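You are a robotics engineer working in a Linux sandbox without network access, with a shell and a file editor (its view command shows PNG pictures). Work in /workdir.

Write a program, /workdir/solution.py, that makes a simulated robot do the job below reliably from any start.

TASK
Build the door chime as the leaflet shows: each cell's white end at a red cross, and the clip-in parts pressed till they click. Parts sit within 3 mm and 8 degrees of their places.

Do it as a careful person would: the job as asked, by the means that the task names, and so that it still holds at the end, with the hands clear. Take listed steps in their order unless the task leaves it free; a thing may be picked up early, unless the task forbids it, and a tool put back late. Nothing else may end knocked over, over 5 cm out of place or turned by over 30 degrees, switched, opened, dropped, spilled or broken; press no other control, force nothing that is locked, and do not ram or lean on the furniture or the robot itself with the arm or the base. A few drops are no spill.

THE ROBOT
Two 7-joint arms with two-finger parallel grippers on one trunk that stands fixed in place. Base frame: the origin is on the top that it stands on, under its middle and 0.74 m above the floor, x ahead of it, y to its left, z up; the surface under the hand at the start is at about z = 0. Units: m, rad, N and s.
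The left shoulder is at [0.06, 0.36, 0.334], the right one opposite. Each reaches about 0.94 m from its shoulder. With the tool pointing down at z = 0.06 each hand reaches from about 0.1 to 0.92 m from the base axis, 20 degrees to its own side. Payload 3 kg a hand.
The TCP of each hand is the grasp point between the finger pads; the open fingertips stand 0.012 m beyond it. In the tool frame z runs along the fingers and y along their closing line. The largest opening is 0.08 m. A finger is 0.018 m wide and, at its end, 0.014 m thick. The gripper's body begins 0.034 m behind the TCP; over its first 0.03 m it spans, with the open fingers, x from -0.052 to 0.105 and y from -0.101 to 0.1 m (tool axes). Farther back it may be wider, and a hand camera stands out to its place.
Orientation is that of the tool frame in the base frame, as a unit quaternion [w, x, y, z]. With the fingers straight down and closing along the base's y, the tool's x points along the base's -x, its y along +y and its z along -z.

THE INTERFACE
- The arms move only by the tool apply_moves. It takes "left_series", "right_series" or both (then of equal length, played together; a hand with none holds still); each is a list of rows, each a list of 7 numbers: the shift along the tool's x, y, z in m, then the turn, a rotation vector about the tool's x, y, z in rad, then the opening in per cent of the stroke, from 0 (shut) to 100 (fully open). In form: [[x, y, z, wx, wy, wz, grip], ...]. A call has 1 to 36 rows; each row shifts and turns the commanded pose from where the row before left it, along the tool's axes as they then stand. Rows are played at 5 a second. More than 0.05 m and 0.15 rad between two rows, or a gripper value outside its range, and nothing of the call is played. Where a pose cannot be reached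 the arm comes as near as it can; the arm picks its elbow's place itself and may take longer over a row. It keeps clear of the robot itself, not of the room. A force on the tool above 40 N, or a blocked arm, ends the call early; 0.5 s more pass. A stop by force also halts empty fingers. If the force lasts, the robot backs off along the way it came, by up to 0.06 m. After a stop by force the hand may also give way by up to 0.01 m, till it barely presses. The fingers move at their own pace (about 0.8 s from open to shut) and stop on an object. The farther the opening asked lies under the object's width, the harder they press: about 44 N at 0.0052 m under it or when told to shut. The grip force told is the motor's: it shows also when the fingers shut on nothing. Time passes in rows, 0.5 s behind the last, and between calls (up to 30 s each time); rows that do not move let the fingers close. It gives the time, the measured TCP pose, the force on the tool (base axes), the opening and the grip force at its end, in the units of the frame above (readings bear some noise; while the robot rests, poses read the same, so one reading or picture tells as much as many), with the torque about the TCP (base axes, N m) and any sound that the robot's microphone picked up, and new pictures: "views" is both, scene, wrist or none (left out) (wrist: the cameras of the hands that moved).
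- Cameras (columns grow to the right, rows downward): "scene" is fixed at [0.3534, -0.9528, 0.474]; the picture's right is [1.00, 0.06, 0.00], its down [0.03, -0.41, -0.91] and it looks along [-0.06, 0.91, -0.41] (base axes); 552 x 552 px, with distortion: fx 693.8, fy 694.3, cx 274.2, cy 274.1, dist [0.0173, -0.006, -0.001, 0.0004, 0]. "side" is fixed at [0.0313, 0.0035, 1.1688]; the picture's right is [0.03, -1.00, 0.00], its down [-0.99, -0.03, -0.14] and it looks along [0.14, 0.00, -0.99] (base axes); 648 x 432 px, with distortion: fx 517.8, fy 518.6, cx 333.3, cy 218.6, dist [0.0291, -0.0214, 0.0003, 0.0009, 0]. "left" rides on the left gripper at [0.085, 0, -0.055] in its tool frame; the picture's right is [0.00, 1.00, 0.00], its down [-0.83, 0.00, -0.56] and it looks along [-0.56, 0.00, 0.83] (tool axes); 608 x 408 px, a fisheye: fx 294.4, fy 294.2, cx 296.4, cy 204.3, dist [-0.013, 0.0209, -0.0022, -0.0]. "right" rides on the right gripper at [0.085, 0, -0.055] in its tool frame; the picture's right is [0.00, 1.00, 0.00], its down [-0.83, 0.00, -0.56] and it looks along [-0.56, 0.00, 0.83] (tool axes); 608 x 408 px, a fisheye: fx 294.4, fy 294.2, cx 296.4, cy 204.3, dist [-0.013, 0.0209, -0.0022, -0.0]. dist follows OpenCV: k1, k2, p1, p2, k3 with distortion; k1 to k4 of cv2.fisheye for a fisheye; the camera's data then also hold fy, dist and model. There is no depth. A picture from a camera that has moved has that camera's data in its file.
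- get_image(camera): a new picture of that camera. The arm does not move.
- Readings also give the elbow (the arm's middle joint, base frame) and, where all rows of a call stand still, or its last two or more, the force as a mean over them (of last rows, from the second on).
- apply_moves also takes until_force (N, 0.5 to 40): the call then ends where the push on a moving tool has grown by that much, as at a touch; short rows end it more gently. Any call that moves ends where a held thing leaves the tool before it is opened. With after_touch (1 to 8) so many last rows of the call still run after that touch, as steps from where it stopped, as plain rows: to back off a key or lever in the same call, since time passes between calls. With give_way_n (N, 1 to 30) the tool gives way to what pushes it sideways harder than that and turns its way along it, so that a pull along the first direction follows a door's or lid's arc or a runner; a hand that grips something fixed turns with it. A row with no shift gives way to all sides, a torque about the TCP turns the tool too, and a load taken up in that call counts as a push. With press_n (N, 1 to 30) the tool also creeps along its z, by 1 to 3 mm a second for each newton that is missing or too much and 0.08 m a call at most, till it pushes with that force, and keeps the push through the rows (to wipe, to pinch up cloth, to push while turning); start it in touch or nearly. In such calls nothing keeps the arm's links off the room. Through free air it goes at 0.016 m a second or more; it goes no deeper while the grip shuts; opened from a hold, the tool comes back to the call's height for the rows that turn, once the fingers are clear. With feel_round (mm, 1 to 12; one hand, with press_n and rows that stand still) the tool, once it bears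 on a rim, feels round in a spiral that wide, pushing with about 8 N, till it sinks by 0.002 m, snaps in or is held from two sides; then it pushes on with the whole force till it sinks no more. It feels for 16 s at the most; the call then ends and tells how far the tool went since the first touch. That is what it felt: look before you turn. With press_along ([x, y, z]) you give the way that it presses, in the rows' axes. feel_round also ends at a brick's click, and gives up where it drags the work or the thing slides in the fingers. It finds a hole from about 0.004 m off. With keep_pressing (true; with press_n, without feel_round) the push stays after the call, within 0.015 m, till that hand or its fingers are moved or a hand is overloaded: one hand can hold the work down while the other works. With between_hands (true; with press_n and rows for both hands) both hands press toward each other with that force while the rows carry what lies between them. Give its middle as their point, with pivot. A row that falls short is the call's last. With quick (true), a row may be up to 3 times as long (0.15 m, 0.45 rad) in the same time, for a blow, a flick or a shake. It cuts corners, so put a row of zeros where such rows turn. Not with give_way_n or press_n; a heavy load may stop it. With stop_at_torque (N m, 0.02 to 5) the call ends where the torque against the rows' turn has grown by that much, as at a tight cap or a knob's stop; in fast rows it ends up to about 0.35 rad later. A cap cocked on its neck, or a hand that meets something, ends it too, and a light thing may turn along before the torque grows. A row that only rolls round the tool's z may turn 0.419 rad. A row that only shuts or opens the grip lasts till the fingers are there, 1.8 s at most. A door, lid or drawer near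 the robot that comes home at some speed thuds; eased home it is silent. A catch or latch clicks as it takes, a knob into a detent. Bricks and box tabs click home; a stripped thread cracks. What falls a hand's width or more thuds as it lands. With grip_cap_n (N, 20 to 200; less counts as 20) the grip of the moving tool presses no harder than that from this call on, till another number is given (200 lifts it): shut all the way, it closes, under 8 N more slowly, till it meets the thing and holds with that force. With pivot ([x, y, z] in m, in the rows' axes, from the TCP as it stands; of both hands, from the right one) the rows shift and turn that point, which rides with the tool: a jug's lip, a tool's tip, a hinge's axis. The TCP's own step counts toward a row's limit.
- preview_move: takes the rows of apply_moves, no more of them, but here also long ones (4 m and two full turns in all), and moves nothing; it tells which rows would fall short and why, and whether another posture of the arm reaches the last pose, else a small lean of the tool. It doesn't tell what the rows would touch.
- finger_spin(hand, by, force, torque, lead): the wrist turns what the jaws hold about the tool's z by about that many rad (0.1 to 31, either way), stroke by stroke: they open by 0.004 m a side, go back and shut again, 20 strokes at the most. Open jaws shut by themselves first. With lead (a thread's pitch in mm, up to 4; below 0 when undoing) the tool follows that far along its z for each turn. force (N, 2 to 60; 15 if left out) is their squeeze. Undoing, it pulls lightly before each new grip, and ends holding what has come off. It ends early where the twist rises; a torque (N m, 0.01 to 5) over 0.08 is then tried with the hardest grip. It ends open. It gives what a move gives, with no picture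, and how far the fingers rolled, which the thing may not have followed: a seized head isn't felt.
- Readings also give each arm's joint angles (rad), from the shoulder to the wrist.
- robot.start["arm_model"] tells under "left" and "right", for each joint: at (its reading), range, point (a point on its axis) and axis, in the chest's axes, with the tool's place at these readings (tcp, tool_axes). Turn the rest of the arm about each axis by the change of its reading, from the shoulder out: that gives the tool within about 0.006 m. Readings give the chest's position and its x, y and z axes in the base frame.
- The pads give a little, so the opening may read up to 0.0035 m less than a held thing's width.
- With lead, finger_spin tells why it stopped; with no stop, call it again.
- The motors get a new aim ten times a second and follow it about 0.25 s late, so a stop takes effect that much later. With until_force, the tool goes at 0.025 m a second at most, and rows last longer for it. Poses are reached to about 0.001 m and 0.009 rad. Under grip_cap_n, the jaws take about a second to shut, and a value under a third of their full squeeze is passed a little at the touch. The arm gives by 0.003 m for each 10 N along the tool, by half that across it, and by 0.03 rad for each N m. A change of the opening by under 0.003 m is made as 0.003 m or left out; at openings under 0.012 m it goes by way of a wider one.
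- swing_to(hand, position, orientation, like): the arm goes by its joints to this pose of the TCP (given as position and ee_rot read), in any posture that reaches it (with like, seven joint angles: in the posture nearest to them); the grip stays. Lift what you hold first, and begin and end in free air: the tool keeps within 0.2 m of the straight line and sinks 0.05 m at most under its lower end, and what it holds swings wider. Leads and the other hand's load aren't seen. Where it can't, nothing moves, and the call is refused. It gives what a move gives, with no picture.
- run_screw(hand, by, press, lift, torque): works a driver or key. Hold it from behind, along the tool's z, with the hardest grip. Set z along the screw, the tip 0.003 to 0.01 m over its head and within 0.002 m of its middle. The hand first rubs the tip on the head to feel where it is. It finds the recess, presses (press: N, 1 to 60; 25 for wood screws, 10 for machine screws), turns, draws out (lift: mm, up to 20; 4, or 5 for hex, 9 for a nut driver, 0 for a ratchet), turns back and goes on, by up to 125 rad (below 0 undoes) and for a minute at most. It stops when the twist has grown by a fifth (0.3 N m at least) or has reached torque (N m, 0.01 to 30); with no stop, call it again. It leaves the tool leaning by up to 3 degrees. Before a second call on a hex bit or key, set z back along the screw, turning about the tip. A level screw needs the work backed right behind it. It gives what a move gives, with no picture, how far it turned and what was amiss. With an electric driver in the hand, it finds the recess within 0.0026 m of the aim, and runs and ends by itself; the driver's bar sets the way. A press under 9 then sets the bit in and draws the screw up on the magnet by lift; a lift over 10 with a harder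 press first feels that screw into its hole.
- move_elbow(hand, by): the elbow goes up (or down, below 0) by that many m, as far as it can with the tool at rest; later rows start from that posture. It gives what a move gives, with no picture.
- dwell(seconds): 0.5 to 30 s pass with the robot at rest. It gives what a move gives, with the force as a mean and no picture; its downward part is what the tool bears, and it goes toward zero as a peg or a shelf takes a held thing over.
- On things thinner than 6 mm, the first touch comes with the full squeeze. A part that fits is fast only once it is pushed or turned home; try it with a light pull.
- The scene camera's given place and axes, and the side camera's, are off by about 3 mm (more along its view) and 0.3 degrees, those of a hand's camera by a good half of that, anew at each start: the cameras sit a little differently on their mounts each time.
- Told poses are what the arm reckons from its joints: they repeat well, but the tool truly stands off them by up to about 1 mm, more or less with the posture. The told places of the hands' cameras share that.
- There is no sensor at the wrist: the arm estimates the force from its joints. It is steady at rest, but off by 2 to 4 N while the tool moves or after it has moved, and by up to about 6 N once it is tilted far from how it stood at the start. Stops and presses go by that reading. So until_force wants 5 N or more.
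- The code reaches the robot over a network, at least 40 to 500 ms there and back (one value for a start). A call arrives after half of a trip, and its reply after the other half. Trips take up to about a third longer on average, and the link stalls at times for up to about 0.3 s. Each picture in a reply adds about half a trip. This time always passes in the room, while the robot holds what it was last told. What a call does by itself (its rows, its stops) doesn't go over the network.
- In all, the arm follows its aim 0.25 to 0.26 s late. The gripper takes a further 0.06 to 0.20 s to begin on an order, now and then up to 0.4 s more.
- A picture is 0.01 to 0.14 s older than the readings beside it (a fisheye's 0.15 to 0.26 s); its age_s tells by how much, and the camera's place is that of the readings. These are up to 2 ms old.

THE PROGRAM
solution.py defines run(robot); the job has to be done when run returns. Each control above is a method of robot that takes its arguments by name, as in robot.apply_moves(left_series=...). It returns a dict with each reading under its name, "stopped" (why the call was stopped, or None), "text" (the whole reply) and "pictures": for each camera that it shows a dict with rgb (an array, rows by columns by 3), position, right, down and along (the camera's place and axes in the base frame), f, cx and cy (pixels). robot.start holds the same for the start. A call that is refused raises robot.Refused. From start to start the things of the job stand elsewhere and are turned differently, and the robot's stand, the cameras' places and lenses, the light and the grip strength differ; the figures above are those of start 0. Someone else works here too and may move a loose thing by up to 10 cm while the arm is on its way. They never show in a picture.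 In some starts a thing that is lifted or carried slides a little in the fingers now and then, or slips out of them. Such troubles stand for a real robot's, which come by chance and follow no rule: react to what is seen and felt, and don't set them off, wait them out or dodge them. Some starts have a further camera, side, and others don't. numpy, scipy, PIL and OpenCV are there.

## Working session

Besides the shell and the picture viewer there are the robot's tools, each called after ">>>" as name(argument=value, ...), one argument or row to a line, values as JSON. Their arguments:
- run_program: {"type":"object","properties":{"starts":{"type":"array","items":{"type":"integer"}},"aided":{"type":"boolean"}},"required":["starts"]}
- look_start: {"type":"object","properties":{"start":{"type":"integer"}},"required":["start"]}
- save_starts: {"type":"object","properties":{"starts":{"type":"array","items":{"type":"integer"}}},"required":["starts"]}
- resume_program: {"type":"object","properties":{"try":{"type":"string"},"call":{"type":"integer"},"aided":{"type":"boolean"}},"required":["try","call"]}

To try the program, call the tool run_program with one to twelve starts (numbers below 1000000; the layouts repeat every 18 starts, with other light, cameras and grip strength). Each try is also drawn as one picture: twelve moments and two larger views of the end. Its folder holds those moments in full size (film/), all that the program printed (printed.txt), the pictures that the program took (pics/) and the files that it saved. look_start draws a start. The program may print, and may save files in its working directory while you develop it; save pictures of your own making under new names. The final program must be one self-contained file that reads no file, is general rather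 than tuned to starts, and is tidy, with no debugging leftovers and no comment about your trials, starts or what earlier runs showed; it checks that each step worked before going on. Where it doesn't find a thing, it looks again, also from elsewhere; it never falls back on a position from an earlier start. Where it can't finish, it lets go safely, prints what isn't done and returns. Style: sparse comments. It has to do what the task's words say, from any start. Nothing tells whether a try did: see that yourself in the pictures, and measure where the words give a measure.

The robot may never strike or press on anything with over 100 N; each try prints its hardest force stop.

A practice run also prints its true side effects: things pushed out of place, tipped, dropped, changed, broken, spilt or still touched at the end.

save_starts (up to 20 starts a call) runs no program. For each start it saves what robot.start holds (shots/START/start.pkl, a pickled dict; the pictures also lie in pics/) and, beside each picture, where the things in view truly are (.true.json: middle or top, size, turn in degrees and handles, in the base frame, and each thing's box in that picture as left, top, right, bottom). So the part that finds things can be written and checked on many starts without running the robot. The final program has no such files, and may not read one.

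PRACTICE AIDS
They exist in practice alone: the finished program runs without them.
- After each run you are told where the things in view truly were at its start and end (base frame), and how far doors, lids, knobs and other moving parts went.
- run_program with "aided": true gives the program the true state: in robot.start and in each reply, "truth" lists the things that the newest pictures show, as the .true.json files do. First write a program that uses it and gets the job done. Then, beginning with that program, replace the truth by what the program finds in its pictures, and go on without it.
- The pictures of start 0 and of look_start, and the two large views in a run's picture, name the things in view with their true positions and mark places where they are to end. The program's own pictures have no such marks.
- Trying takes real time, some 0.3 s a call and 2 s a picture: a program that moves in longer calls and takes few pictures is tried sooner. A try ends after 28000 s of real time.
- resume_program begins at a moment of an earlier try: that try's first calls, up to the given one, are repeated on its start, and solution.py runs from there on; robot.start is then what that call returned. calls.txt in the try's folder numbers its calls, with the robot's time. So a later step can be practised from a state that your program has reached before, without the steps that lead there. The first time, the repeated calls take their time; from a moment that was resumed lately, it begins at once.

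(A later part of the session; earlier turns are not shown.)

```bash
cd /workdir && cat src/j_work.py
```

```text
# ---------------------------------------------------------------- looking about

CLOSE = ((0.16, 0), (0.21, 0), (0.2, 25), (0.2, -20), (0.22, 50), (0.28, 0), (0.3, 30), (0.3, 55), (0.3, -20), (0.42, 20))
WIDE = ((0.3, 25), (0.3, 0), (0.3, 55), (0.42, 20), (0.45, 0), (0.4, -10))
ACROSS = ((0.22, 0), (0.22, 50), (0.28, 0), (0.3, 55), (0.24, 35), (0.24, -20), (0.3, 20), (0.42, 20))
OVERVIEW = ((0.57, 0.47, 0.46, 10), (0.28, 0.47, 0.41, 34), (0.28, 0.15, 0.41, 34), (0.57, 0.15, 0.46, 10))
NEARLY_STILL = (3 * MM, 3 * MM, 0.5 * MM, FIXED, FIXED, 0.02)


def aimed(point, distance, lean, yaw):
    """The tool's pose at which its camera looks at a point from that distance."""
    axes = yawed(yaw, rot(lean * DEG * EY) @ DOWN)
    return frame(point - axes @ (CAMERA[:3, 3] + distance * CAMERA[:3, 2]), axes)


def heading(tool):
    return np.arctan2(-tool[0, 1], tool[1, 1])


def levelled(kind, pose, like):
    """The pose, lying as flat and as high as the other one."""
    up = up_axis(like)
    axes = Rotation.align_vectors([like[:3, :3] @ up], [pose[:3, :3] @ up])[0].as_matrix() @ pose[:3, :3]
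    return frame(np.r_[apply(pose, kind.centre)[:2], apply(like, kind.centre)[2]] - axes @ kind.centre, axes)


class Scout(Bench):
    """Takes the cameras about and keeps the bench up to date."""

    def park(self, arm):
        if not arm.parked():
            arm.swing_clear(self.room(arm), [arm.parking])

    def allows(self, arm, tool):
        """Whether the robot would let the tool go to a pose close to its body, and above it."""
        self.park(self.other(arm))
        return all("no clear posture" not in arm.preview([shifted(tool, height * EZ)]) for height in (0, RISE))

    def go(self, arm, goal, rise=0.0):
        self.park(self.other(arm))
        return arm.travel(self.room(arm), goal, rise)

    def look(self, point, stances=CLOSE, unlike=(), arms=None, across=None):
        """A view of a point from one of the stances (distance, lean), from another side than the given views.

        across: the frame of a bar, across whose length the camera is to look."""
        def fresh(tool, view):
            if across is not None:
                return np.linalg.norm(np.cross(sight_plane(tool @ CAMERA, across), sight_plane(view.pose, across))) > 0.42
            return gap(tool, view.tool)[1] > 1.0 and (len(unlike) > 1 or abs(np.sin(heading(tool) - heading(view.tool))) > 0.6)

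        def outlooks():
            hand = hand_boxes(0.08)
            turns = (0, 30, -30, 60, -60, 90, -90, 135, -135, 180) if across is None else (0, 180, 30, -30, 150, -150, 55, -55, 125, -125)
            for (distance, lean), arm in itertools.product(stances, arms or self.arms_for(point)):
                room, away = self.room(arm, planning=True), point - arm.chain.base[:3, 3]
                handy = np.arctan2(away[1], away[0]) if arm.parked() else heading(arm.pose)
                handy = handy if across is None else heading(across) + np.pi * (np.floor((handy - heading(across)) / np.pi) + 0.5)
                for turn in np.radians(turns):
                    tool = aimed(point, distance, lean, handy + turn)
                    if (all(fresh(tool, view) for view in unlike) and room.tool_gaps(tool[None], hand)[0] > 0.02
                            and entries(room, tool, 0.0, hand, easy=True)):
                        yield arm, tool
                        break
        for arm, tool in itertools.islice(outlooks(), 3):
            with contextlib.suppress(Trouble):
                arm.opening = 0.08
                return self.go(arm, tool)
        raise Trouble("no camera can be brought there")

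    def overview(self, arm, shift):
        """Views of this arm's half of the table from high up."""
        views, side = [], np.sign(arm.chain.base[1, 3])
        for x, y, distance, lean in OVERVIEW:
            with contextlib.suppress(Trouble):
                views.append(self.go(arm, aimed(np.array([x, side * y, 0]) + shift, distance, lean, 0)))
        return views

    def survey(self):
        for arm in self.arms:
            arm.draw_back()
        taken = {arm: [] for arm in self.arms[::-1]}
        for shift in ((0, 0, 0), (-0.04, 0.12, 0), (-0.04, -0.12, 0)):
            for arm in taken:
                taken[arm] += self.overview(arm, shift)
            views = sum(taken.values(), [])
            self.plate, self.leaflet = (find_plate(views), find_leaflet(views)) if views else (None, None)
            if self.plate is not None and self.leaflet is not None:
                break
        else:
            raise Trouble("the back plate or the leaflet is not to be seen")
        for arm in self.arms:
            self.tune(arm)
            for view in taken[arm]:
                view.mount = arm.mount
        leaflet = find_leaflet(views)
        self.leaflet = self.leaflet if leaflet is None else leaflet
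        self.chart_table(views)

    def tune(self, arm):
        """Finds how the camera really sits on this hand."""
        views = []
        for _ in range(3):
            with contextlib.suppress(Trouble):
                views.append(self.look(self.plate[:3, 3], ((0.2, 0), (0.24, 15), (0.28, 0), (0.3, 30)), views, [arm]))
        if len(views) > 1:
            arm.mount, self.plate = calibrate(views, self.plate, self.scene()[1:])

    def follow_plate(self, view, far=False):
        """The plate lies loose on its mat, so it is measured anew, with the parts that sit in it."""
        riders = [(kind.shape, seat) for kind, seat in self.seated if kind not in BARS]
        others = self.scene()[1 + len(riders):]
        for attempt in range(2 + far):
            pose = self.plate if attempt < 2 else find_moved_plate(view, self.plate)
            sigma, reaches = (ON_TABLE, (24, 12, 6, 3, 2)) if attempt else (NEARLY_STILL, (5, 3, 2))
            for _ in range(4):
                last, (pose, quality) = pose, fit([view], PLATE, pose, others, sigma, reaches, riders=riders)
                if gap(last, pose)[0] < MM:
                    break
            note('plate', step_between(self.plate, pose), quality)
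            if quality > 0.4:
                self.plate = frame((*pose[:2, 3], PLATE_TOP), yawed(np.arctan2(pose[1, 0], pose[0, 0])))
                return
        raise Trouble("the back plate is not where it was")

    def look_again(self, place):
        """Takes in what has changed round a place where something went wrong."""
        view = self.look(place * [1, 1, 0], WIDE)
        if np.linalg.norm((place - self.plate[:3, 3])[:2]) < 0.13:
            self.follow_plate(view, far=True)
        self.notice([view], anything=True)

    def search(self, kind, near):
        """Looks for a part: round where it was last seen, then at unknown small things, then all over the table."""
        ring = [near + 0.13 * np.array([np.cos(angle), np.sin(angle), 0]) for angle in YAWS[::4]]
        looks = [(near, WIDE), (near, CLOSE)] + [(place, WIDE) for place in ring]
        looks += [(boxes.centres[0] * [1, 1, 0], CLOSE) for boxes in self.clutter if boxes.halves.max() < 0.06 and self.clearances(boxes.centres)[0] > 0]
        looks += [(self.plate[:3, 3] + (x, y, 0), WIDE) for y in (0, 0.28, 0.52, -0.28, -0.52) for x in (-0.13, 0.08, 0.3)]
        views = []
        for place, stances in looks:
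            with contextlib.suppress(Trouble):
                views.append(self.look(place, stances, views[-1:] if stances is CLOSE else ()))
                self.notice(views[-1:])
                if kind in BARS:
                    self.notice_fallen_bar(views[-1], kind, place)
            if kind not in self.missing():
                return
        raise Trouble(f"no {kind.name} is to be seen")

    def locate(self, view, part):
        """Measures a part that lies about where it was seen last; tells whether it is there."""
        kind = part.kind
        if part.on_edge:
            chart = Chart(part.pose @ inverse(under_top(kind)), 0.125, 0.25 * MM)
            quality, top = find_top([view], kind, chart, np.arange(-3, 3.1, 0.25), self.scene(part), np.abs(chart.offsets[..., 1]) < 0.016)
            pose, found = top @ under_top(kind), quality > 0.3
        else:
            pose, quality = fit([view], kind.shape, part.pose, self.scene(part), ON_TABLE if part.fallen else part.sigma, (8, 4, 2))
            found = quality > 0.5
        note('locate', step_between(part.pose, pose), quality)
        if found:
            part.pose = pose
        return found or part.fallen

    def inspect_bar(self, part):
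        """Measures a bar: in one view if it stands as it stood, else in several views across it. Tells whether it is there."""
        if part.on_edge and part.sigma is ON_TABLE and self.locate(self.look(part.centre, CLOSE[2:]), part):
            return True
        kind, scene, views = part.kind, self.scene(part), []
        best = (0.3, levelled_about(part.centre, part.pose[:3, 0]))
        with contextlib.suppress(Trouble):
            while len(views) < 2 or (len(views) < 4 and best[0] > 0.4):
                views.append(self.look(best[1][:3, 3], ACROSS, views[-2:], across=best[1]))
                best = max(best, spot_bar(views[-1], kind, best[1][:3, 3], scene, self.worth_a_look), key=lambda option: option[0])
                note('bar', best[0], best[1][:3, 3], heading(best[1]) / DEG)
                pose = bar_pose(views, kind, best[1], scene) if len(views) > 1 else None
                if pose is not None:
                    part.pose, part.sigma = pose, ASKEW
                    note('bar pose', part.centre, np.arctan2(*part.pose[1::-1, 0]) / DEG, part.pose[2, 0] / DEG, part.pose[2, 2])
                    return True
        return False

    def inspect(self, part):
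        """Makes sure how a part lies, or forgets it."""
        views, place, seen = [], part.centre, False
        if part.kind in BARS:
            part.checked = part.checked or self.inspect_bar(part)
        while len(views) < 3 and not part.checked and part in self.loose and part.kind not in BARS:
            views.append(self.look(place, CLOSE, views))
            self.notice(views[-1:])
            self.loose = [other for other in self.loose if part not in self.loose or not part.overlaps(other)]
            sighting = self.recognise(views, part.kind.paint, place, part) if part in self.loose else None
            note('inspect', part.kind.name, sighting and (sighting.kind.name, up_axis(sighting.pose), sighting.quality, sighting.match, sighting.lead, sighting.sigma is ASKEW))
            if sighting:
                part.kind, part.pose, part.sigma, seen = sighting.kind, sighting.pose, sighting.sigma, True
                part.checked, place = sighting.lead > 0.04 and len(views) > (sighting.sigma is ASKEW), part.centre
            part.checked |= seen and len(views) == 3 and part in self.loose
        if part.checked:
            self.clutter = [boxes for boxes in self.clutter if boxes.distances(part.centre[None]).min() > 0]
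        else:
            self.loose = [other for other in self.loose if other is not part]
            self.last_seen[part.kind] = place
            self.refuted.append(place)
            raise Trouble(f"the {part.kind.name} is not where it was")


# ---------------------------------------------------------------- the work

IN_FINGERS = (2 * MM, 0.5 * MM, FIXED, FIXED, FIXED, 0.004)
PUSHES = (15, 26, 37, 40)
NEARLY_HOME, ON_RIM = 2.5 * MM, 4.5 * MM
RETRIES = np.array([(0, 0, 0), (0, 0, 0), (0, -0.7, 0), (0, 0.7, 0), (0, -1.3, 0), (0, 1.3, 0), (-1.4, 0, 0), (1.4, 0, 0)]) * MM


class Builder(Scout):
    """Picks, puts and presses."""

    def pick(self, arm, part, grip, exactly=False):
        arm.opening, planned = grip.opening, part.pose
        self.last_aim = (arm, planned @ grip.pose)
        view = self.go(arm, planned @ grip.pose, part.headroom(planned @ grip.pose))
        part.checked = False
        if not self.locate(view, part) or np.dot(gap(planned, part.pose), (1, 0.04)) > 8 * MM:
            raise Trouble(f"the {part.kind.name} is not where it was")
        goal = part.pose @ grip.pose
        to_table = goal[2, 3] < FINGERTIP + MM
        arm.lower(shifted(goal, 4 * MM * EZ * to_table))
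        if to_table and gap(arm.pose, goal)[0] < 6.5 * MM:
            arm.glide(line(arm.pose, goal, 0.5 * MM))
        note('at part', step_between(goal, arm.pose))
        if gap(arm.pose, goal)[0] > (4 if to_table else 2.5) * MM:
            raise Trouble(f"the fingers met something on their way to the {part.kind.name}")
        arm.opening, look = 0.0, exactly and part.kind not in BARS
        reply = arm.play([arm.pose], look)
        note('width', arm.width - grip.width)
        widest = grip.width + 2 * MM if self.on_plate(part.centre) else grip.span + 1.5 * MM
        if reply["stopped"] or not grip.least < arm.width < widest:
            arm.rise(part.headroom(arm.pose), grip.opening)
            raise Trouble(f"the fingers did not get the {part.kind.name}")
        self.loose.remove(part)
        arm.held, part.jammed = part, False
        hold = inverse(part.pose) @ arm.pose
        part.in_hand = part.shown = inverse(squared(part.kind, hold, grip.across) if arm.width < grip.width + 2 * MM else hold)
        if look:
            self.check_hold(part, arm.view(reply), 2 * MM)
        if arm.play(line(arm.pose, shifted(arm.pose, RISE * EZ), 0.03, ease=True))["stopped"]:
            if self.still_holds(arm):
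                arm.lower(goal)
                self.let_go(arm, grip.opening)
            raise Trouble(f"the {part.kind.name} did not come along")

    def check_hold(self, part, view, play):
        """Makes sure that the held part shows between the pads where it showed last."""
        pose, quality = fit([view], part.kind.shape, view.tool @ part.in_hand, self.scene(part), IN_FINGERS, (8, 4, 2), view.tool[:3, :3])
        last, part.shown = part.shown, inverse(view.tool) @ pose
        note('hold', step_between(last, part.shown), quality)
        if quality < 0.45 - 0.1 * part.setbacks or gap(last, part.shown)[0] > play + 0.5 * MM * part.setbacks:
            raise Trouble(f"the {part.kind.name} has slid in the fingers")

    def let_go(self, arm, opening, look=False):
        part, arm.held = arm.held, None
        part.pose = arm.pose @ part.in_hand
        self.loose.append(part)
        return arm.rise(part.headroom(arm.pose), opening, look)

    def carry(self, arm, pose):
        """Brings the held part over a pose, and gives the view there."""
        self.last_aim = (arm, pose @ inverse(arm.held.in_hand))
        return self.go(arm, self.last_aim[1], RISE)

    def put(self, arm, pose, opening):
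        part = arm.held
        self.carry(arm, pose)
        goal = pose @ inverse(part.in_hand)
        arm.lower(goal)
        note('put', step_between(goal, arm.pose))
        as_planned = arm.pose[2, 3] - goal[2, 3] < 3 * MM
        if arm.pose[2, 3] - goal[2, 3] > 12 * MM or (part.on_edge and not as_planned):
            raise Trouble(f"the {part.kind.name} met something on its way down")
        self.let_go(arm, opening)
        part.pose, part.sigma, part.checked = levelled(part.kind, part.pose, pose), ON_TABLE, as_planned and not part.fallen

    def hand_over(self, giver, move):
        """The move's arm takes a bar by its faces out of the hand that holds it by its edges."""
        taker, part, kind, side = move.arm, giver.held, giver.held.kind, np.sign(giver.chain.base[1, 3])
        self.park(taker)
        giver.swing_clear(self.room(giver), [giver.offering])
        hold = frame((0.035, 0, kind.centre[2] - kind.seat_height))
        tool = giver.pose @ frame(apply(part.in_hand, kind.centre), np.c_[-EX, side * EZ, side * EY]) @ hold
        taker.opening = 0.03
        taker.travel(self.room(taker), tool @ frame(-0.08 * EZ))
        taker.play(line(taker.pose, tool, 0.005), until_force=10)
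        note('taker', step_between(tool, taker.pose))
        if gap(taker.pose, tool)[0] < 2.5 * MM:
            taker.opening = 0.0
            taker.play([taker.pose])
        note('taker', taker.width, giver.width)
        if not 0.5 * MM < taker.width < 5 * MM:
            taker.leave(0.03)
            raise Trouble(f"the {kind.name} did not pass from hand to hand")
        giver.held, taker.held = None, part
        part.in_hand, part.sigma = inverse(frame(kind.centre, move.grip.pose[:3, :3]) @ hold), ASKEW
        giver.leave(0.05)

    def push(self, arm, kind, home, forces, limit):
        """Pushes down ever harder till the part clicks, is down, or proves to stand higher than the limit.

        home: the tool's pose once all is in. Tells how far above that the tool is."""
        arm.clicked = False
        for force in forces:
            depth = force / 2500
            arm.lower(shifted(home, -depth * EZ), force, depth + 7 * MM if force < PUSHES[-1] else 0.0)
            height = arm.pose[2, 3] - home[2, 3]
            note('push', force, step_between(home, arm.pose), arm.clicked)
            if arm.clicked or not (-3 if kind.clips else 1.2) * MM < height < limit:
                break
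        return 0.0 if arm.clicked else height

    def insert(self, arm, move):
        """Takes the held part down into its seat; tells how far above home it is then."""
        part, kind = arm.held, arm.held.kind
        view = self.carry(arm, shifted(move.pose, kind.let_go * EZ))
        for offset in RETRIES:
            if kind not in BARS:
                self.check_hold(part, view, MM)
            self.follow_plate(view)
            home = self.plate @ move.seat @ inverse(part.in_hand) @ frame(offset)
            if kind.let_go:
                arm.lower(shifted(home, kind.let_go * EZ), 7, 6 * MM)
                note('bar down', step_between(home, arm.pose))
                height = arm.pose[2, 3] - home[2, 3]
            else:
                height = self.push(arm, kind, home, PUSHES[:1 if move.seat[2, 2] < 0.999 else 3], NEARLY_HOME)
            if height < max(ON_RIM, kind.let_go + 3 * MM):
                return height
            view = arm.rise(0.02, look=True)
        raise Trouble(f"the {kind.name} does not go into its place")

    def reach_in(self, tools):
        """Brings shut fingers over one of the tool poses, which are in the plate's frame; gives the arm, and that pose in the room."""
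        hand = hand_boxes(0.0)
        for arm in self.arms_for(self.plate[:3, 3]):
            room = self.room(arm, planning=True)
            for tool in sorted(tools, key=lambda tool: gap(arm.pose, self.plate @ tool)[1]):
                near = shifted(self.plate @ tool, 3 * MM * EZ)
                if room.tool_gaps(near[None], hand)[0] > 0.5 * MM and entries(room, near, 0.03, hand):
                    arm.opening = 0.0
                    self.follow_plate(self.go(arm, near, 0.03))
                    return arm, self.plate @ tool
        raise Trouble("no hand gets at the part in the plate")

    def press(self, kind, spot):
        """Presses on a part's top with shut fingers; tells how far above home it is then."""
        arm, tool = self.reach_in([spot @ frame((kind.top + FINGERTIP) * EZ, yawed(yaw, DOWN)) for yaw in YAWS[::3]])
        height = self.push(arm, kind, tool, PUSHES[:3 + kind.clips], ON_RIM + MM * kind.clips)
        arm.rise(0.03)
        return height

    def nudge(self, kind, seat, side):
        """Pushes one end of a bar, which lies on its stop, back to where it belongs."""
        beyond = (side * (kind.body[0] + 0.024), 0, kind.top - 5 * MM + FINGERTIP)
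        arm, tool = self.reach_in([seat @ frame(beyond, yawed(yaw, DOWN)) for yaw in (0, np.pi)])
        arm.lower(tool)
        start = arm.pose
        arm.play(line(start, shifted(tool, -0.0147 * side * (self.plate @ seat)[:3, 0]), 0.002), until_force=7)
        note('nudge', side, step_between(tool, start), step_between(tool, arm.pose))
        arm.glide(line(arm.pose, start))
        arm.rise(0.03)

    def press_home(self, kind, seat):
        """Presses a part, or a bar at both mounts; tells how far from home it is at worst."""
        if kind not in BARS:
            return self.press(kind, seat)
        for _ in range(3):
            heights = {side: self.press(kind, seat @ frame(side * 0.047 * EX)) for side in (1, -1)}
            if max(heights.values()) < NEARLY_HOME:
                break
            self.nudge(kind, seat, max(heights, key=heights.get))
        return max(heights.values(), key=abs)

    def settle(self, part, place, home=False):
        """Counts a part that stands in its seat as fitted, once it is pressed home."""
        seat = min((place @ twin for twin in part.kind.twins), key=lambda seat: gap(self.plate @ seat, part.pose)[1])
        self.loose.remove(part)
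        self.seated.append((part.kind, seat))
        height = 0.0
        try:
            height = 0.0 if home else self.press_home(part.kind, seat)
            if abs(height) > NEARLY_HOME:
                raise Trouble(f"the {part.kind.name} is not home")
        except Trouble:
            self.seated.pop()
            self.loose.append(part)
            part.pose, part.sigma = self.plate @ seat, ASKEW
            part.checked = part.kind in BARS and height > -NEARLY_HOME and part.setbacks < 3
            part.jammed = height > NEARLY_HOME and not part.checked
            raise

    def in_seat(self, part, place):
        pose, play = self.plate @ place, (15 if part.kind in BARS else 3) * MM
        offset = (part.centre - apply(pose, part.kind.centre)) * [1, 1, 0.5]
        return np.linalg.norm(offset) < play and turn_between(part.kind, pose, part.pose) < 8 * DEG

    def set_down(self, arm):
        """Puts what the hand holds on the table; if that can't be done well, as gently as it can."""
        part, opening = arm.held, min(arm.width + 0.012, 0.08)
        now = arm.pose @ part.in_hand
        places = Planner(self, part).puts(arm, arm.pose, inverse(part.in_hand), opening, up_axis(now))
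        back = [part.pose @ frame(aside * MM * EY) for aside in ((0, 1.5, -1.5, 3, -3) if part.on_edge else (0,))]
        for pose in itertools.chain(back * (part.sigma is ON_TABLE), itertools.islice(places, 0, 30, 12)):
            with contextlib.suppress(Trouble):
                return self.put(arm, pose, opening)
            if not self.still_holds(arm):
                return None
            arm.back_off(self.room(arm), EZ, RISE)
        spot = self.spots(self.room(arm), now[:3, 3])[0]
        with contextlib.suppress(Trouble):
            low = arm.boxes()[1].carried(arm.pose[None]).lowest().min()
            self.go(arm, shifted(arm.pose, (spot - now[:3, 3]) * [1, 1, 0] + (3 * MM - low) * EZ), RISE)
        arm.lower(shifted(arm.pose, -arm.boxes()[1].carried(arm.pose[None]).lowest().min() * EZ))
        return self.let_go(arm, opening)

    def still_holds(self, arm):
        if arm.held and arm.width < (0.1 if arm.held.kind in BARS else 5) * MM:
            self.last_seen[arm.held.kind], arm.held = arm.pose[:3, 3] * [1, 1, 0], None
        return arm.held is not None

    def free_hands(self):
        """After a trouble: gets each hand off whatever it touches, and empties it."""
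        for arm in self.arms:
            if not arm.parked() or arm.held:
                arm.play([arm.pose])
                self.still_holds(arm)
                if arm.pose[2, 3] < 0.09:
                    arm.rise(RISE)
                if self.still_holds(arm):
                    part = arm.held
                    self.set_down(arm)
                    part.checked = False

    def make_room(self, part, place):
        """Takes another part that lies close to that place out of the way."""
        for other in sorted(self.loose, key=lambda other: other.distance(place)):
            if other is not part and other.kind not in BARS and other.distance(place) < 0.1:
                other.checked = False
                self.inspect(other)
                planner = Planner(self, other)
                planner.spots = [spot for spot in planner.spots if np.linalg.norm(spot - place) > 0.16]
                move = planner.aside()
                if move:
                    self.pick(move.arm, other, move.grip)
                    return self.put(move.arm, move.pose, move.grip.opening)
        part.checked = False
        raise Trouble(f"no way to bring the {part.kind.name} to its place")

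    def choose(self, kind, place):
        """The handiest part of that kind, or one that may have been taken for another; failing that, it searches."""
        def candidates():
            return [part for part in self.loose if part.kind is kind or (part.kind.paint == kind.paint and not part.checked)]
        if not candidates() or (kind in self.missing() and kind in self.last_seen):
            try:
                self.search(kind, self.last_seen.setdefault(kind, self.plate[:3, 3]))
            finally:
                del self.last_seen[kind]
        return min(candidates(), key=lambda part: (
            part.kind is not kind, not self.in_seat(part, place), part.setbacks // 3, not part.checked,
            min(arm.strain(part.centre) + 0.3 * arm.parked() for arm in self.arms)))

    def plan(self, part, place, shunned):
        """The part's next move; where there is none, room is made for one."""
        for avoided, easy in [(shunned, True), (shunned, False), ((), False)][:2 + bool(shunned)]:
            planner = Planner(self, part, avoided, easy)
            move = planner.toward(place)
            if move:
                return move
        return self.make_room(part, part.centre if planner.last_moves else (self.plate @ place)[:3, 3])

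    def advance(self, kind, place, shunned):
        """Makes one move toward a step of the leaflet; tells whether the step is done."""
        part = self.choose(kind, place)
        part.setbacks += 1
        self.inspect(part)
        if part.kind is not kind:
            return False
        if self.in_seat(part, place) and not part.jammed:
            self.settle(part, place)
            return True
        beside = [other.kind for other in self.loose if other.distance(part.centre) < (0.04 if part.on_edge else 0.07)]
        if kind is LONG_BAR and SHORT_BAR in beside and part.setbacks % 2:
            self.install(*STEPS[-1])  # The leaflet leaves the order of the bars free.
            return False
        move = self.plan(part, place, shunned)
        if move is None:
            return False
        note('move', kind.name, move.arm.side, part.centre, up_axis(part.pose), '->', move.pose[:3, 3], up_axis(move.pose), move.seat is not None, move.then is not None)
        self.pick(move.arm, part, move.grip, exactly=move.seat is not None)
        if move.then:
            self.hand_over(move.arm, move.then)
            move = move.then
        if move.seat is None:
            self.put(move.arm, move.pose, move.grip.opening)
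        else:
            height = self.insert(move.arm, move)
            view = self.let_go(move.arm, move.grip.width + 4 * MM, look=kind is CELL)
            if view and not (self.locate(view, part) and self.in_seat(part, place)):
                raise Trouble("the cell does not lie as it should")
            self.settle(part, place, move.arm.clicked if kind.clips else abs(height) < 1.2 * MM)
        part.setbacks -= 1
        return move.seat is not None

    def install(self, kind, place):
        shunned, troubles, self.refuted = [], 0, []
        for _ in range(40):
            self.last_aim = None
            try:
                if self.advance(kind, place, shunned):
                    return
            except Trouble as trouble:
                print(f"{trouble}; trying again")
                troubles += 1
                if troubles > 14:
                    raise
                aim = self.last_aim
                shunned += [aim] if aim else []
                with contextlib.suppress(Trouble):
                    self.free_hands()
                    if aim and kind not in self.missing():
                        self.look_again(aim[1][:3, 3])
        raise Trouble(f"the {kind.name} does not get to its place")

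    def steps_left(self):
        return [(kind, place) for kind, place in STEPS if all(gap(place, seat)[0] > MM for _, seat in self.seated)]

    def withdraw(self):
        with contextlib.suppress(Trouble):
            self.free_hands()
        for arm in self.arms:
            with contextlib.suppress(Trouble):
                self.park(arm)


def run(robot):
    builder = Builder(robot)
    try:
        builder.survey()
        while builder.steps_left():
            builder.install(*builder.steps_left()[0])
        print("The door chime is built.")
    except Trouble as trouble:
        left = ", ".join(kind.name for kind, _ in builder.steps_left())
        print(f"Stopped, as {trouble}. Not fitted: {left}.")
    builder.withdraw()
```

```bash
cd /workdir && cat src/f_move.py
```

```text
# ---------------------------------------------------------------- moving an arm

BERTH = 0.028
HOME = np.array([0, -0.45, 0, -2.35, 0, 1.9, 0])
# The right arm's postures when it is out of the way, and when it holds a bar out to the other arm.
PARKING, OFFERING = (-0.9, -0.45, 0, -2.2, 0, 1.75, 0), (0.71, -0.28, 0.08, -2.65, 1.48, 2.55, -0.44)


class Trouble(Exception):
    """A step did not go as planned."""


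def line(start, end, step=0.015, turn=0.07, extra_roll=0.0, bulge=(0, 0, 0), ease=False):
    """Poses from start (left out) to end; the roll about the tool's z may go the long way round."""
    *_, z, w = Rotation.from_matrix(start[:3, :3].T @ end[:3, :3]).as_quat(canonical=True)
    roll = 2 * np.arctan2(z, w) + extra_roll
    lean = Rotation.from_matrix(start[:3, :3].T @ end[:3, :3] @ rot(-roll * EZ)).as_rotvec()
    shift = end[:3, 3] - start[:3, 3]
    length = max((np.linalg.norm(shift) + 4 * np.linalg.norm(bulge)) / step, np.hypot(np.linalg.norm(lean), roll) / turn)
    count = int(length * (1.6 if ease else 1)) + 1
    shares = np.arange(1, count + 1) / count
    if ease:
        shares = (1 - np.cos(np.pi * shares)) / 2
    poses = np.tile(np.eye(4), (count, 1, 1))
    poses[:, :3, :3] = start[:3, :3] @ rot(np.outer(shares, lean)) @ rot(np.outer(shares, roll * EZ))
    poses[:, :3, 3] = start[:3, 3] + np.outer(shares, shift) + np.outer(4 * shares * (1 - shares), bulge)
    return poses


def trace(room, starts, poses, hand, jump=0.3):
    """Follows the poses from each posture, as the robot's controller does; tells how many poses each one gets through."""
    chain, angles, path = room.chain, starts, []
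    for pose in poses:
        angles = chain.follow(angles, pose)
        path.append(angles)
    path = np.stack(path, 1)
    slack = np.minimum(room.slack, chain.slack(starts) - 0.01)[:, None]
    least = np.minimum(0, room.arm_gaps(starts, hand) - MM)[:, None].repeat(len(poses), 1)
    fine = (chain.slack(path) > slack) & (np.abs(np.diff(path, axis=1, prepend=starts[:, None])).max(2) < jump)
    fine = np.logical_and.accumulate(fine, 1)
    if fine.any():
        fine[fine] = np.all(room.arm_gaps(path[fine], hand) > least[fine], 1)
    return path, np.logical_and.accumulate(fine, 1).sum(1)


def way_clear(room, start, way, length, boxes):
    """Poses along that way, as far as the boxes touch nothing and end no more hemmed in than they began."""
    poses = line(start, shifted(start, length * way))
    first, *gaps = room.tool_gaps(np.concatenate([start[None], poses]), boxes)
    gaps = np.array(gaps[:np.argmin(np.r_[gaps, -1] > min(0, first - MM))])
    return poses[:np.max(np.flatnonzero(gaps > min(0.025, first - MM)), initial=-1) + 1]


def way_into_open(chain, pose, elbow):
    """The direction and the length of a move after which the arm can swing."""
    if way_out(pose)[2] == 1 and elbow < FOLDED + 0.04:
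        return unit(chain.outward(pose[:3, 3]) + EZ), 0.13
    return way_out(pose), 0.09


def entries(room, goal, rise, hand, near=HOME, easy=False, every=3):
    """Postures in the open from which the arm can go to the rise above the goal, and straight down to it.

    easy: only such as are neither twisted nor close to the robot itself, and only if there are several."""
    chain = room.chain
    angles = chain.postures(goal)
    usual = np.abs(angles[:, 4]) < 1.8
    if angles[usual, 3].min(initial=0) < chain.low[3] + 0.05:  # Among these postures the arm would drift to its elbow's stop.
        angles = angles[~usual]
    angles = angles[(chain.slack(angles) > room.slack + 0.04) & ~(easy & (twist(angles) > 0))]
    if not len(angles) or (easy and hand.carried(goal[None]).gaps(TRUNK).min() < BERTH + 5 * MM):
        return []
    hover = shifted(goal, rise * EZ)
    upward = line(goal, hover)
    if room.tool_gaps(upward, hand).min() <= 0:
        return []
    poses = np.concatenate([upward, way_clear(room, hover, *way_into_open(chain, hover, angles[:, 3].min()), hand)])
    gaps = room.arm_gaps(angles, hand)
    costs = (np.abs(angles - near) + np.abs(angles - HOME) * [1, 0, 2, 0, 1, 0, 0.3]).sum(1)
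    costs -= 8 * np.minimum(chain.slack(angles), 0.3) + 80 * np.minimum(gaps, (0.04, 0.06)).sum(1)
    roomy = np.all(gaps > (6 * MM, BERTH), 1) & (twist(angles) <= 0)
    for chosen in [roomy, ~roomy & (gaps.min(1) > 0)][:2 - easy]:
        starts = angles[chosen][np.argsort(costs[chosen])[::every]]
        if len(starts):
            paths, counts = trace(room, starts, poses, hand, 0.15)
            enough = max(len(upward), counts.max() - 2)
            ends = [path[count - 1] for path, count in zip(paths, counts) if count >= enough]
            ends = [end for end in ends if end[3] > FOLDED and not (easy and twist(end) > 0)]
            if len(ends) > easy:
                return ends
    return []


def joint_route(room, start, goals, hand, load, random, direct=True):
    """Postures to swing through, found by growing trees from both ends."""
    chain, goals = room.chain, goals[::len(goals) // 6 + 1]
    ends = np.array([start, goals[0]])
    gaps = np.r_[room.tool_gaps(chain.links(ends)[:, 7], load).min(), room.arm_gaps(ends, hand).min(0)]
    margin, *least = np.min([(0.03, 0.01, BERTH + 0.01), 0.8 * gaps, gaps - 2 * MM], 0)
    ceiling = max(chain.links(ends)[:, 7, 2, 3].max() + 0.05, 0.65)

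    def free(first, second):
        path = np.linspace(first, second, int(np.abs(second - first).max() / 0.05) + 2)
        tools = chain.links(path)[:, 7]
        return tools[:, 2, 3].max() < ceiling and np.all(room.arm_gaps(path, hand) > least) and room.tool_gaps(tools, load).min() > margin

    for goal in goals[:3 * direct]:
        if free(start, goal):
            return [goal]
    trees = [[[start]], [[goal] for goal in goals]]
    for attempt in range(1000):
        side = attempt % 2
        branch = trees[side][int(random.random() ** 2 * len(trees[side]))]
        aim = np.where(random.random(7) < 0.5, HOME, trees[1 - side][0][0]) + random.normal(0, 0.4, 7)
        share = random.uniform(0, 0.7, 7) * (1 if attempt < 60 else random.uniform(0.1, 1))
        via = np.clip(branch[-1] + share * (aim - branch[-1]), chain.low + 0.1, chain.high - 0.1)
        via[3] = max(via[3], FOLDED)
        if not free(branch[-1], via):
            continue
        trees[side].append(branch + [via])
        for other in sorted(trees[1 - side], key=lambda other: np.abs(other[-1] - via).max())[:2]:
            if free(via, other[-1]):
                route = branch + [via] + other[::-1]
                return (route[::-1] if side else route)[1:]
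    return None


class Arm:
    """One arm: its readings, its camera, and moves that keep clear of a room."""

    def __init__(self, robot, side):
        self.robot, self.side = robot, side
        self.chain = Chain(side, robot.start["arm_model"][side])
        self.mount = CAMERA
        self.parking, self.offering = np.array([PARKING, OFFERING]) * np.resize((self.chain.signs[0], 1), 7)
        self.opening, self.held, self.clicked = 0.08, None, False
        self.random = np.random.default_rng(0)
        self.take(robot.start)

    def take(self, reply):
        def reading(name):
            return np.array(reply[f"{self.side}_{name}"], float)
        self.pose = frame(reading("position"), Rotation.from_quat(np.roll(reading("ee_rot"), -1)).as_matrix())
        self.angles, self.width = self.chain.angles(reading("joint angles")), float(reading("width"))
        heard = str(reply.get("heard"))
        self.clicked = (self.clicked or "snap" in heard or "click" in heard) and "pop" not in heard
        return reply

    def parked(self):
        return gap(self.pose, self.chain.links(self.parking)[7])[0] < 0.03

    def strain(self, places):
        return np.abs(np.linalg.norm(places[..., :2] - self.chain.base[:2, 3], axis=-1) - 0.43)

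    def boxes(self):
        """The hand, and the hand with what it holds."""
        hand = hand_boxes(max(self.width, self.opening))
        return hand, hand + Boxes.around(self.held.kind.shape.bounds, self.held.in_hand) if self.held else hand

    def series(self, poses):
        """The rows that take the tool through the poses."""
        grip = float(np.clip(self.opening / 0.08, 0, 1)) * 100
        steps = [step_between(np.eye(4), inverse(last) @ pose) for last, pose in zip([self.pose, *poses], poses)]
        return [[*step.round(6).tolist(), grip] for step in steps]

    def play(self, poses, look=False, **options):
        """Takes the tool through the poses, and stops where the robot stops it; look: with a picture at the end."""
        rows = self.series(list(poses) + look * [poses[-1]])
        for first in range(0, len(rows), 36):
            views = "wrist" if look and first + 36 >= len(rows) else "none"
            try:
                reply = self.take(self.robot.apply_moves(**{f"{self.side}_series": rows[first:first + 36]}, views=views, **options))
            except self.robot.Refused as refusal:
                raise Trouble(f"the {self.side} arm cannot make that move: {refusal}") from None
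            if reply["stopped"]:
                break
        return reply

    def glide(self, poses, look=False, **options):
        reply = self.play(poses, look, **options)
        if reply["stopped"]:
            raise Trouble(f"the {self.side} arm stopped: {reply['stopped']}")
        return self.view(reply) if look else None

    def view(self, reply):
        return View(reply["pictures"][self.side], self.pose, self.width, self.mount)

    def rise(self, height, opening=None, look=False):
        """Goes straight up, after the fingers have gone to that opening."""
        poses = list(line(self.pose, shifted(self.pose, height * EZ), 0.03, ease=True))
        if opening is not None:
            self.opening, poses = opening, [self.pose] + poses
        return self.glide(poses, look)

    def leave(self, opening):
        """Opens the fingers and draws them back along themselves."""
        self.opening = opening
        self.glide([self.pose, *line(self.pose, self.pose @ frame(-0.09 * EZ), 0.03, ease=True)])

    def draw_back(self):
        """Goes up and then toward the shoulder, away from whatever stands at the back of the table."""
        high = shifted(self.pose, max(0.36 - self.pose[2, 3], 0) * EZ)
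        inward = (self.chain.base[:3, 3] - high[:3, 3]) * [1, 1, 0]
        back = shifted(high, inward * np.clip((0.46 - high[0, 3]) / inward[0], 0, 1))
        self.glide([*line(self.pose, high, 0.03), *line(high, back, 0.04)])

    def swing(self, angles, stride=0.9):
        for posture in np.linspace(self.angles, angles, int(np.abs(angles - self.angles).max() / stride) + 2)[1:]:
            tool = self.chain.links(posture)[7]
            try:
                reply = self.take(self.robot.swing_to(
                    hand=self.side, position=tool[:3, 3].tolist(), like=self.chain.readings(posture),
                    orientation=np.roll(Rotation.from_matrix(tool[:3, :3]).as_quat(), 1).tolist()))
            except self.robot.Refused as refusal:
                note('   refused', self.side, self.angles.round(2).tolist(), posture.round(2).tolist(), refusal)
                return stride > 0.3 and self.swing(angles, stride / 2)
            if reply["stopped"]:
                raise Trouble(f"the {self.side} arm stopped: {reply['stopped']}")
        return True

    def preview(self, poses):
        """What the robot itself says about going through the poses."""
        try:
            return self.robot.preview_move(**{f"{self.side}_series": self.series(poses)})["text"]
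        except self.robot.Refused as refusal:
            return str(refusal)

    def straight_way(self, room, hover, goal):
        """Poses that lead to the hover without a change of posture, and leave the way down to the goal open."""
        hand, load = self.boxes()
        margin = min(0.015, 0.8 * room.tool_gaps(np.array([self.pose, hover]), load).min())
        outward = self.chain.outward((self.pose[:3, 3] + hover[:3, 3]) / 2)
        for step, up, out in ((0.045, 0, 0), (0.02, 0, 0), (0.045, 0.04, 0), (0.045, 0.1, 0.04), (0.045, 0.05, 0.12)):
            for extra_roll in (0, 2 * np.pi, -2 * np.pi):
                poses = line(self.pose, hover, step, 3.1 * step, extra_roll, up * EZ + out * outward, ease=True)
                if len(poses) > 68 or room.tool_gaps(poses, load).min() <= margin:
                    continue
                whole = np.concatenate([poses, line(hover, goal)])
                (path,), (count,) = trace(room, self.angles[None], whole, hand)
                if count < len(whole) or (twist(path).max() > 0.2 and gap(self.pose, hover)[0] > 0.11):
                    continue
                poses = poses if self.held and len(poses) < 36 else poses[::-2][::-1]
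                near_base = min(way_out(pose)[2] for pose in whole) < 1 or room.arm_gaps(path, hand)[:, 1].min() < BERTH
                if not near_base or "fall short" not in self.preview([*poses, goal]):
                    return poses
                note('   preview', self.preview([*poses, goal]))
        return None

    def back_off(self, room, way, length):
        """Goes that way as far as there is room, up to the length."""
        hand, load = self.boxes()
        poses = way_clear(room, self.pose, way, length, load)
        count = trace(room, self.angles[None], poses, hand)[1][0] if len(poses) > 1 else 0
        if count > 1:
            self.glide(line(self.pose, poses[count - 1], 0.03, ease=True))

    def swing_clear(self, room, goals):
        """Gets the tool into the open and swings to one of the postures; where the robot refuses that, by another route."""
        for level in (0.19, 0.3, 0.4, 0.4) if goals else ():
            way, length = way_into_open(self.chain, self.pose, self.angles[3])
            if way[2] < 1:
                self.back_off(room, way, length)
            self.back_off(room, EZ, np.clip(level - self.pose[2, 3], 0, 0.15))
            route = joint_route(room, self.angles, goals, *self.boxes(), self.random, direct=level < 0.4)
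            if route and all(self.swing(posture) for posture in route):
                return
        raise Trouble(f"no way for the {self.side} arm")

    def travel(self, room, goal, rise=0.0):
        """Goes to a pose the rise above the goal, in a posture from which the goal can be reached; gives the view there."""
        hover = shifted(goal, rise * EZ)
        for attempt in range(4):
            way = None if attempt else self.straight_way(room, hover, goal)
            if way is None:
                postures = entries(room, goal, rise, self.boxes()[0], self.angles, every=1)
                self.swing_clear(room, postures[attempt * len(postures) // 4:])
                way = self.straight_way(room, hover, goal)
            if way is not None:
                view = self.glide(way, look=True, quick=True)
                if np.dot(gap(self.pose, hover), (1, 0.2)) < 0.012:
                    return view
        raise Trouble(f"no way for the {self.side} arm")

    def lower(self, goal, force=7.0, slowly=0.0):
        """Goes over the goal and down to it, the last stretch slowly, unless it meets something."""
        height = self.pose[2, 3] - goal[2, 3]
        over, low = (shifted(goal, min(rest, height) * EZ) for rest in (max(height - 0.01, slowly), slowly))
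        stretches = [(self.pose, over, 0.005), (over, low, 0.005), (low, goal, 0.0017)]
        poses = [pose for start, end, step in stretches if max(gap(start, end)) > 1e-5 for pose in line(start, end, step, 0.03)]
        reply = self.play(poses or [goal], until_force=force)
        if self.held and "left the tool" in str(reply["stopped"]):
            raise Trouble(f"the {self.held.kind.name} has slipped out of the fingers")
```

```bash
cd /workdir && cat lb.sh && grep -n -E "trying again|stopped" runs/026_*/log.txt | sed 's/runs.026_//' | cut -c1-150 | head -80
```

```text
#!/bin/bash
# lb.sh RUN from to
grep -v "\. swing\|refused\|! travel\|! swing\|truth" runs/$1/log.txt | awk -v a=${2:-0} -v b=${3:-9999} '$1>=a && $1<=b' | sed -e 's/; the commanded[^[]*//' -e 's/stop: stopped in row \([0-9]*\) ([a-z]* hand):/stop r\1/' -e 's/ real [0-9]* cpu [0-9]*//' -e 's/the force on the tool //' | awk '/\[v[0-9]+\]/{v=$2 substr($3,1,1); next}{print $0, v; v=""}' | cut -c1-${W:-150}
start102/log.txt:26: 121.3 PRINT the cell has slid in the fingers; trying again
start102/log.txt:28: 131.4    stop: stopped in row 11 (right hand): the force on the tool changed by as much as was asked; the commanded pose now lies
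start102/log.txt:43: 162.3 PRINT the cell has slid in the fingers; trying again
start102/log.txt:45: 172.4    stop: stopped in row 11 (left hand): the force on the tool changed by as much as was asked; the commanded pose now lies 
start102/log.txt:61: 202.2    stop: stopped in row 12 (right hand): the force on the tool changed by as much as was asked; the commanded pose now lies
start102/log.txt:62: 208.2    stop: stopped in row 6 (right hand): the force on the tool changed by as much as was asked; the commanded pose now lies 
start102/log.txt:67: 213.5    stop: stopped in row 13 (right hand): the force on the tool changed by as much as was asked; the commanded pose now lies
start102/log.txt:72: 218.8    stop: stopped in row 12 (right hand): the force on the tool changed by as much as was asked; the commanded pose now lies
start102/log.txt:77: 224.0    stop: stopped in row 12 (right hand): the force on the tool changed by as much as was asked; the commanded pose now lies
start102/log.txt:82: 229.3    stop: stopped in row 12 (right hand): the force on the tool changed by as much as was asked; the commanded pose now lies
start102/log.txt:87: 234.8    stop: stopped in row 13 (right hand): the force on the tool changed by as much as was asked; the commanded pose now lies
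start102/log.txt:92: 240.3    stop: stopped in row 12 (right hand): the force on the tool changed by as much as was asked; the commanded pose now lies
start102/log.txt:97: 244.1    stop: stopped in row 4 (right hand): the force on the tool changed by as much as was asked; the commanded pose now lies 
start102/log.txt:102: 251.1    stop: stopped in row 17 (right hand): the force on the tool changed by as much as was asked; the commanded pose now lie
start102/log.txt:107: 256.4    stop: stopped in row 8 (right hand): the force on the tool changed by as much as was asked; the commanded pose now lies
start102/log.txt:108: 258.6    stop: stopped in row 8 (right hand): the force on the tool changed by as much as was asked; the commanded pose now lies
start102/log.txt:109: 260.1    stop: stopped in row 5 (right hand): the force on the tool changed by as much as was asked; the commanded pose now lies
start102/log.txt:115: 272.6    stop: stopped in row 15 (right hand): the force on the tool changed by as much as was asked; the commanded pose now lie
start102/log.txt:120: 278.1    stop: stopped in row 10 (right hand): the force on the tool changed by as much as was asked; the commanded pose now lie
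start102/log.txt:125: 282.0    stop: stopped in row 5 (right hand): the force on the tool changed by as much as was asked; the commanded pose now lies
start102/log.txt:130: 287.9    stop: stopped in row 15 (right hand): the force on the tool changed by as much as was asked; the commanded pose now lie
start102/log.txt:136: 292.3 PRINT the strap is not where it was; trying again
start102/log.txt:139: 296.3 PRINT the strap is not where it was; trying again
start102/log.txt:142: 300.1 PRINT the strap is not where it was; trying again
start102/log.txt:145: 304.3 PRINT the strap is not where it was; trying again
start102/log.txt:169: 379.9    stop: stopped in row 6 (right hand): the held thing left the tool; the commanded pose is now the measured one | heard: 
start102/log.txt:170: 379.9     ! travel raised the right arm stopped: stopped in row 6 (right hand): the held thing left the tool; the commanded pose
start102/log.txt:171: 379.9 PRINT the right arm stopped: stopped in row 6 (right hand): the held thing left the tool; the commanded pose is now the me
start102/log.txt:184: 396.6 PRINT the strap has slid in the fingers; trying again
start102/log.txt:186: 404.1    stop: stopped in row 11 (right hand): the force on the tool changed by as much as was asked; the commanded pose now lie
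start102/log.txt:206: 449.9    stop: stopped in row 12 (left hand): the held thing left the tool; the commanded pose is now the measured one | heard: 
start102/log.txt:207: 449.9     ! travel raised the left arm stopped: stopped in row 12 (left hand): the held thing left the tool; the commanded pose 
start102/log.txt:208: 449.9 PRINT the left arm stopped: stopped in row 12 (left hand): the held thing left the tool; the commanded pose is now the mea
start102/log.txt:215: 469.9 PRINT the strap is not where it was; trying again
start102/log.txt:233: 516.1 PRINT no way to bring the strap to its place; trying again
start102/log.txt:244: 553.0    stop: stopped in row 11 (left hand): the force on the tool changed by as much as was asked; the commanded pose now lies
start102/log.txt:260: 577.7    stop: stopped in row 10 (left hand): the force on the tool changed by as much as was asked; the commanded pose now lies
start102/log.txt:269: 593.1    stop: stopped in row 11 (left hand): the force on the tool changed by as much as was asked; the commanded pose now lies
start102/log.txt:278: 609.8    stop: stopped in row 11 (left hand): the force on the tool changed by as much as was asked; the commanded pose now lies
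start102/log.txt:287: 620.3    stop: stopped in row 11 (left hand): the force on the tool changed by as much as was asked; the commanded pose now lies
start102/log.txt:288: 625.5    stop: stopped in row 5 (left hand): the force on the tool changed by as much as was asked; the commanded pose now lies 
start102/log.txt:302: 642.9    stop: stopped in row 15 (left hand): the force on the tool changed by as much as was asked; the commanded pose now lies
start102/log.txt:306: 650.8    stop: stopped in row 15 (left hand): the force on the tool changed by as much as was asked; the commanded pose now lies
start102/log.txt:308: 653.3    stop: stopped in row 8 (left hand): the force on the tool changed by as much as was asked; the commanded pose now lies 
start102/log.txt:310: 656.3    stop: stopped in row 11 (left hand): the force on the tool changed by as much as was asked; the commanded pose now lies
start103/log.txt:26: 102.9 PRINT the cell has slid in the fingers; trying again
start103/log.txt:28: 112.6    stop: stopped in row 11 (right hand): the force on the tool changed by as much as was asked; the commanded pose now lies
start103/log.txt:44: 147.7    stop: stopped in row 15 (left hand): the force on the tool changed by as much as was asked; the commanded pose now lies 
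start103/log.txt:45: 151.7    stop: stopped in row 6 (left hand): the force on the tool changed by as much as was asked; the commanded pose now lies o
start103/log.txt:50: 157.5    stop: stopped in row 15 (left hand): the force on the tool changed by as much as was asked; the commanded pose now lies 
start103/log.txt:55: 162.8    stop: stopped in row 10 (left hand): the force on the tool changed by as much as was asked; the commanded pose now lies 
start103/log.txt:56: 167.2    stop: stopped in row 8 (left hand): the force on the tool changed by as much as was asked; the commanded pose now lies o
start103/log.txt:60: 168.4 PRINT the cell has slid in the fingers; trying again
start103/log.txt:77: 206.5    stop: stopped in row 17 (right hand): the force on the tool changed by as much as was asked; the commanded pose now lies
start103/log.txt:82: 210.2    stop: stopped in row 7 (right hand): the force on the tool passed its limit at 40 N (the readings are from after the sto
start103/log.txt:83: 215.5    stop: stopped in row 4 (right hand): the force on the tool changed by as much as was asked; the commanded pose now lies 
start103/log.txt:88: 220.9    stop: stopped in row 14 (right hand): the force on the tool changed by as much as was asked; the commanded pose now lies
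start103/log.txt:93: 224.9    stop: stopped in row 7 (right hand): the force on the tool changed by as much as was asked; the commanded pose now lies 
start103/log.txt:94: 226.8    stop: stopped in row 6 (right hand): the force on the tool changed by as much as was asked; the commanded pose now lies 
start103/log.txt:95: 228.2    stop: stopped in row 4 (right hand): the force on the tool changed by as much as was asked; the commanded pose now lies 
start103/log.txt:100: 233.5    stop: stopped in row 14 (right hand): the force on the tool changed by as much as was asked; the commanded pose now lie
start103/log.txt:105: 238.6    stop: stopped in row 12 (right hand): the force on the tool changed by as much as was asked; the commanded pose now lie
start103/log.txt:110: 243.6    stop: stopped in row 12 (right hand): the force on the tool changed by as much as was asked; the commanded pose now lie
start103/log.txt:115: 248.5    stop: stopped in row 12 (right hand): the force on the tool changed by as much as was asked; the commanded pose now lie
start103/log.txt:120: 252.2    stop: stopped in row 7 (right hand): the force on the tool passed its limit at 40 N (the readings are from after the st
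start103/log.txt:121: 255.7    stop: stopped in row 4 (right hand): the force on the tool changed by as much as was asked; the commanded pose now lies
start103/log.txt:126: 261.1    stop: stopped in row 14 (right hand): the force on the tool changed by as much as was asked; the commanded pose now lie
start103/log.txt:132: 272.7    stop: stopped in row 18 (right hand): the force on the tool changed by as much as was asked; the commanded pose now lie
start103/log.txt:147: 305.1 PRINT the strap has slid in the fingers; trying again
start103/log.txt:149: 316.4    stop: stopped in row 12 (right hand): the force on the tool changed by as much as was asked; the commanded pose now lie
start103/log.txt:165: 338.1    stop: stopped in row 14 (right hand): the force on the tool changed by as much as was asked; the commanded pose now lie
start103/log.txt:174: 351.8    stop: stopped in row 10 (right hand): the force on the tool changed by as much as was asked; the commanded pose now lie
start103/log.txt:179: 360.8    stop: stopped in row 9 (right hand): the force on the tool changed by as much as was asked; the commanded pose now lies
start103/log.txt:184: 370.3    stop: stopped in row 9 (right hand): the force on the tool changed by as much as was asked; the commanded pose now lies
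start103/log.txt:189: 379.5    stop: stopped in row 10 (right hand): the force on the tool changed by as much as was asked; the commanded pose now lie
start103/log.txt:194: 388.8    stop: stopped in row 11 (right hand): the force on the tool changed by as much as was asked; the commanded pose now lie
start103/log.txt:203: 403.3    stop: stopped in row 11 (right hand): the force on the tool changed by as much as was asked; the commanded pose now lie
start103/log.txt:208: 413.3    stop: stopped in row 10 (right hand): the force on the tool changed by as much as was asked; the commanded pose now lie
start103/log.txt:214: 424.8    stop: stopped in row 12 (right hand): the force on the tool changed by as much as was asked; the commanded pose now lie
start103/log.txt:219: 430.8    stop: stopped in row 13 (right hand): the force on the tool changed by as much as was asked; the commanded pose now lie
```

```bash
cd /workdir && grep -E "PRINT" runs/026_*/log.txt | sed 's/runs.026_//; s/.log.txt//' | cut -c1-110; echo; ./lb.sh 026_start102 285 345 | grep -v stop:
```

```text
start102: 121.3 PRINT the cell has slid in the fingers; trying again
start102: 162.3 PRINT the cell has slid in the fingers; trying again
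start102: 292.3 PRINT the strap is not where it was; trying again
start102: 296.3 PRINT the strap is not where it was; trying again
start102: 300.1 PRINT the strap is not where it was; trying again
start102: 304.3 PRINT the strap is not where it was; trying again
start102: 379.9 PRINT the right arm stopped: stopped in row 6 (right hand): the held thing left the tool; the 
start102: 396.6 PRINT the strap has slid in the fingers; trying again
start102: 449.9 PRINT the left arm stopped: stopped in row 12 (left hand): the held thing left the tool; the c
start102: 469.9 PRINT the strap is not where it was; trying again
start102: 516.1 PRINT no way to bring the strap to its place; trying again
start103: 102.9 PRINT the cell has slid in the fingers; trying again
start103: 168.4 PRINT the cell has slid in the fingers; trying again
start103: 305.1 PRINT the strap has slid in the fingers; trying again
start104: 194.8 PRINT the strap is not where it was; trying again
start106: 111.5 PRINT the cell has slid in the fingers; trying again
start106: 252.7 PRINT the strap is not where it was; trying again
start106: 256.2 PRINT the strap is not where it was; trying again
start106: 369.4 PRINT the fingers did not get the strap; trying again
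start108: 219.9 PRINT the strap is not where it was; trying again
start108: 222.5 PRINT the strap is not where it was; trying again
start108: 224.9 PRINT the strap is not where it was; trying again
start108: 227.4 PRINT the strap is not where it was; trying again
start109: 115.4 PRINT the cell has slid in the fingers; trying again
start109: 259.5 PRINT the cell does not go into its place; trying again
start112: 270.4 PRINT the strap has slid in the fingers; trying again

 287.9    stop r15 changed by as much as was asked[-1.5, -0.7, -0.1] z 37.6 w 47.7 
 287.9 push 15 [0.4 0.1 -1.0 mm | 0.1 -0.2 0.2 deg] False 
 289.8 locate [-2.3 -0.4 0.0 mm | -0.0 0.0 0.5 deg] 0.95 [v044]r
 292.3 inspect strap None [v045]r
 292.3 PRINT the strap is not where it was; trying again 
 296.3 inspect strap None [v046]r
 296.3 PRINT the strap is not where it was; trying again 
 300.1 inspect strap None [v047]r
 300.1 PRINT the strap is not where it was; trying again 
 304.3 inspect strap None [v048]r
 304.3 PRINT the strap is not where it was; trying again 
```

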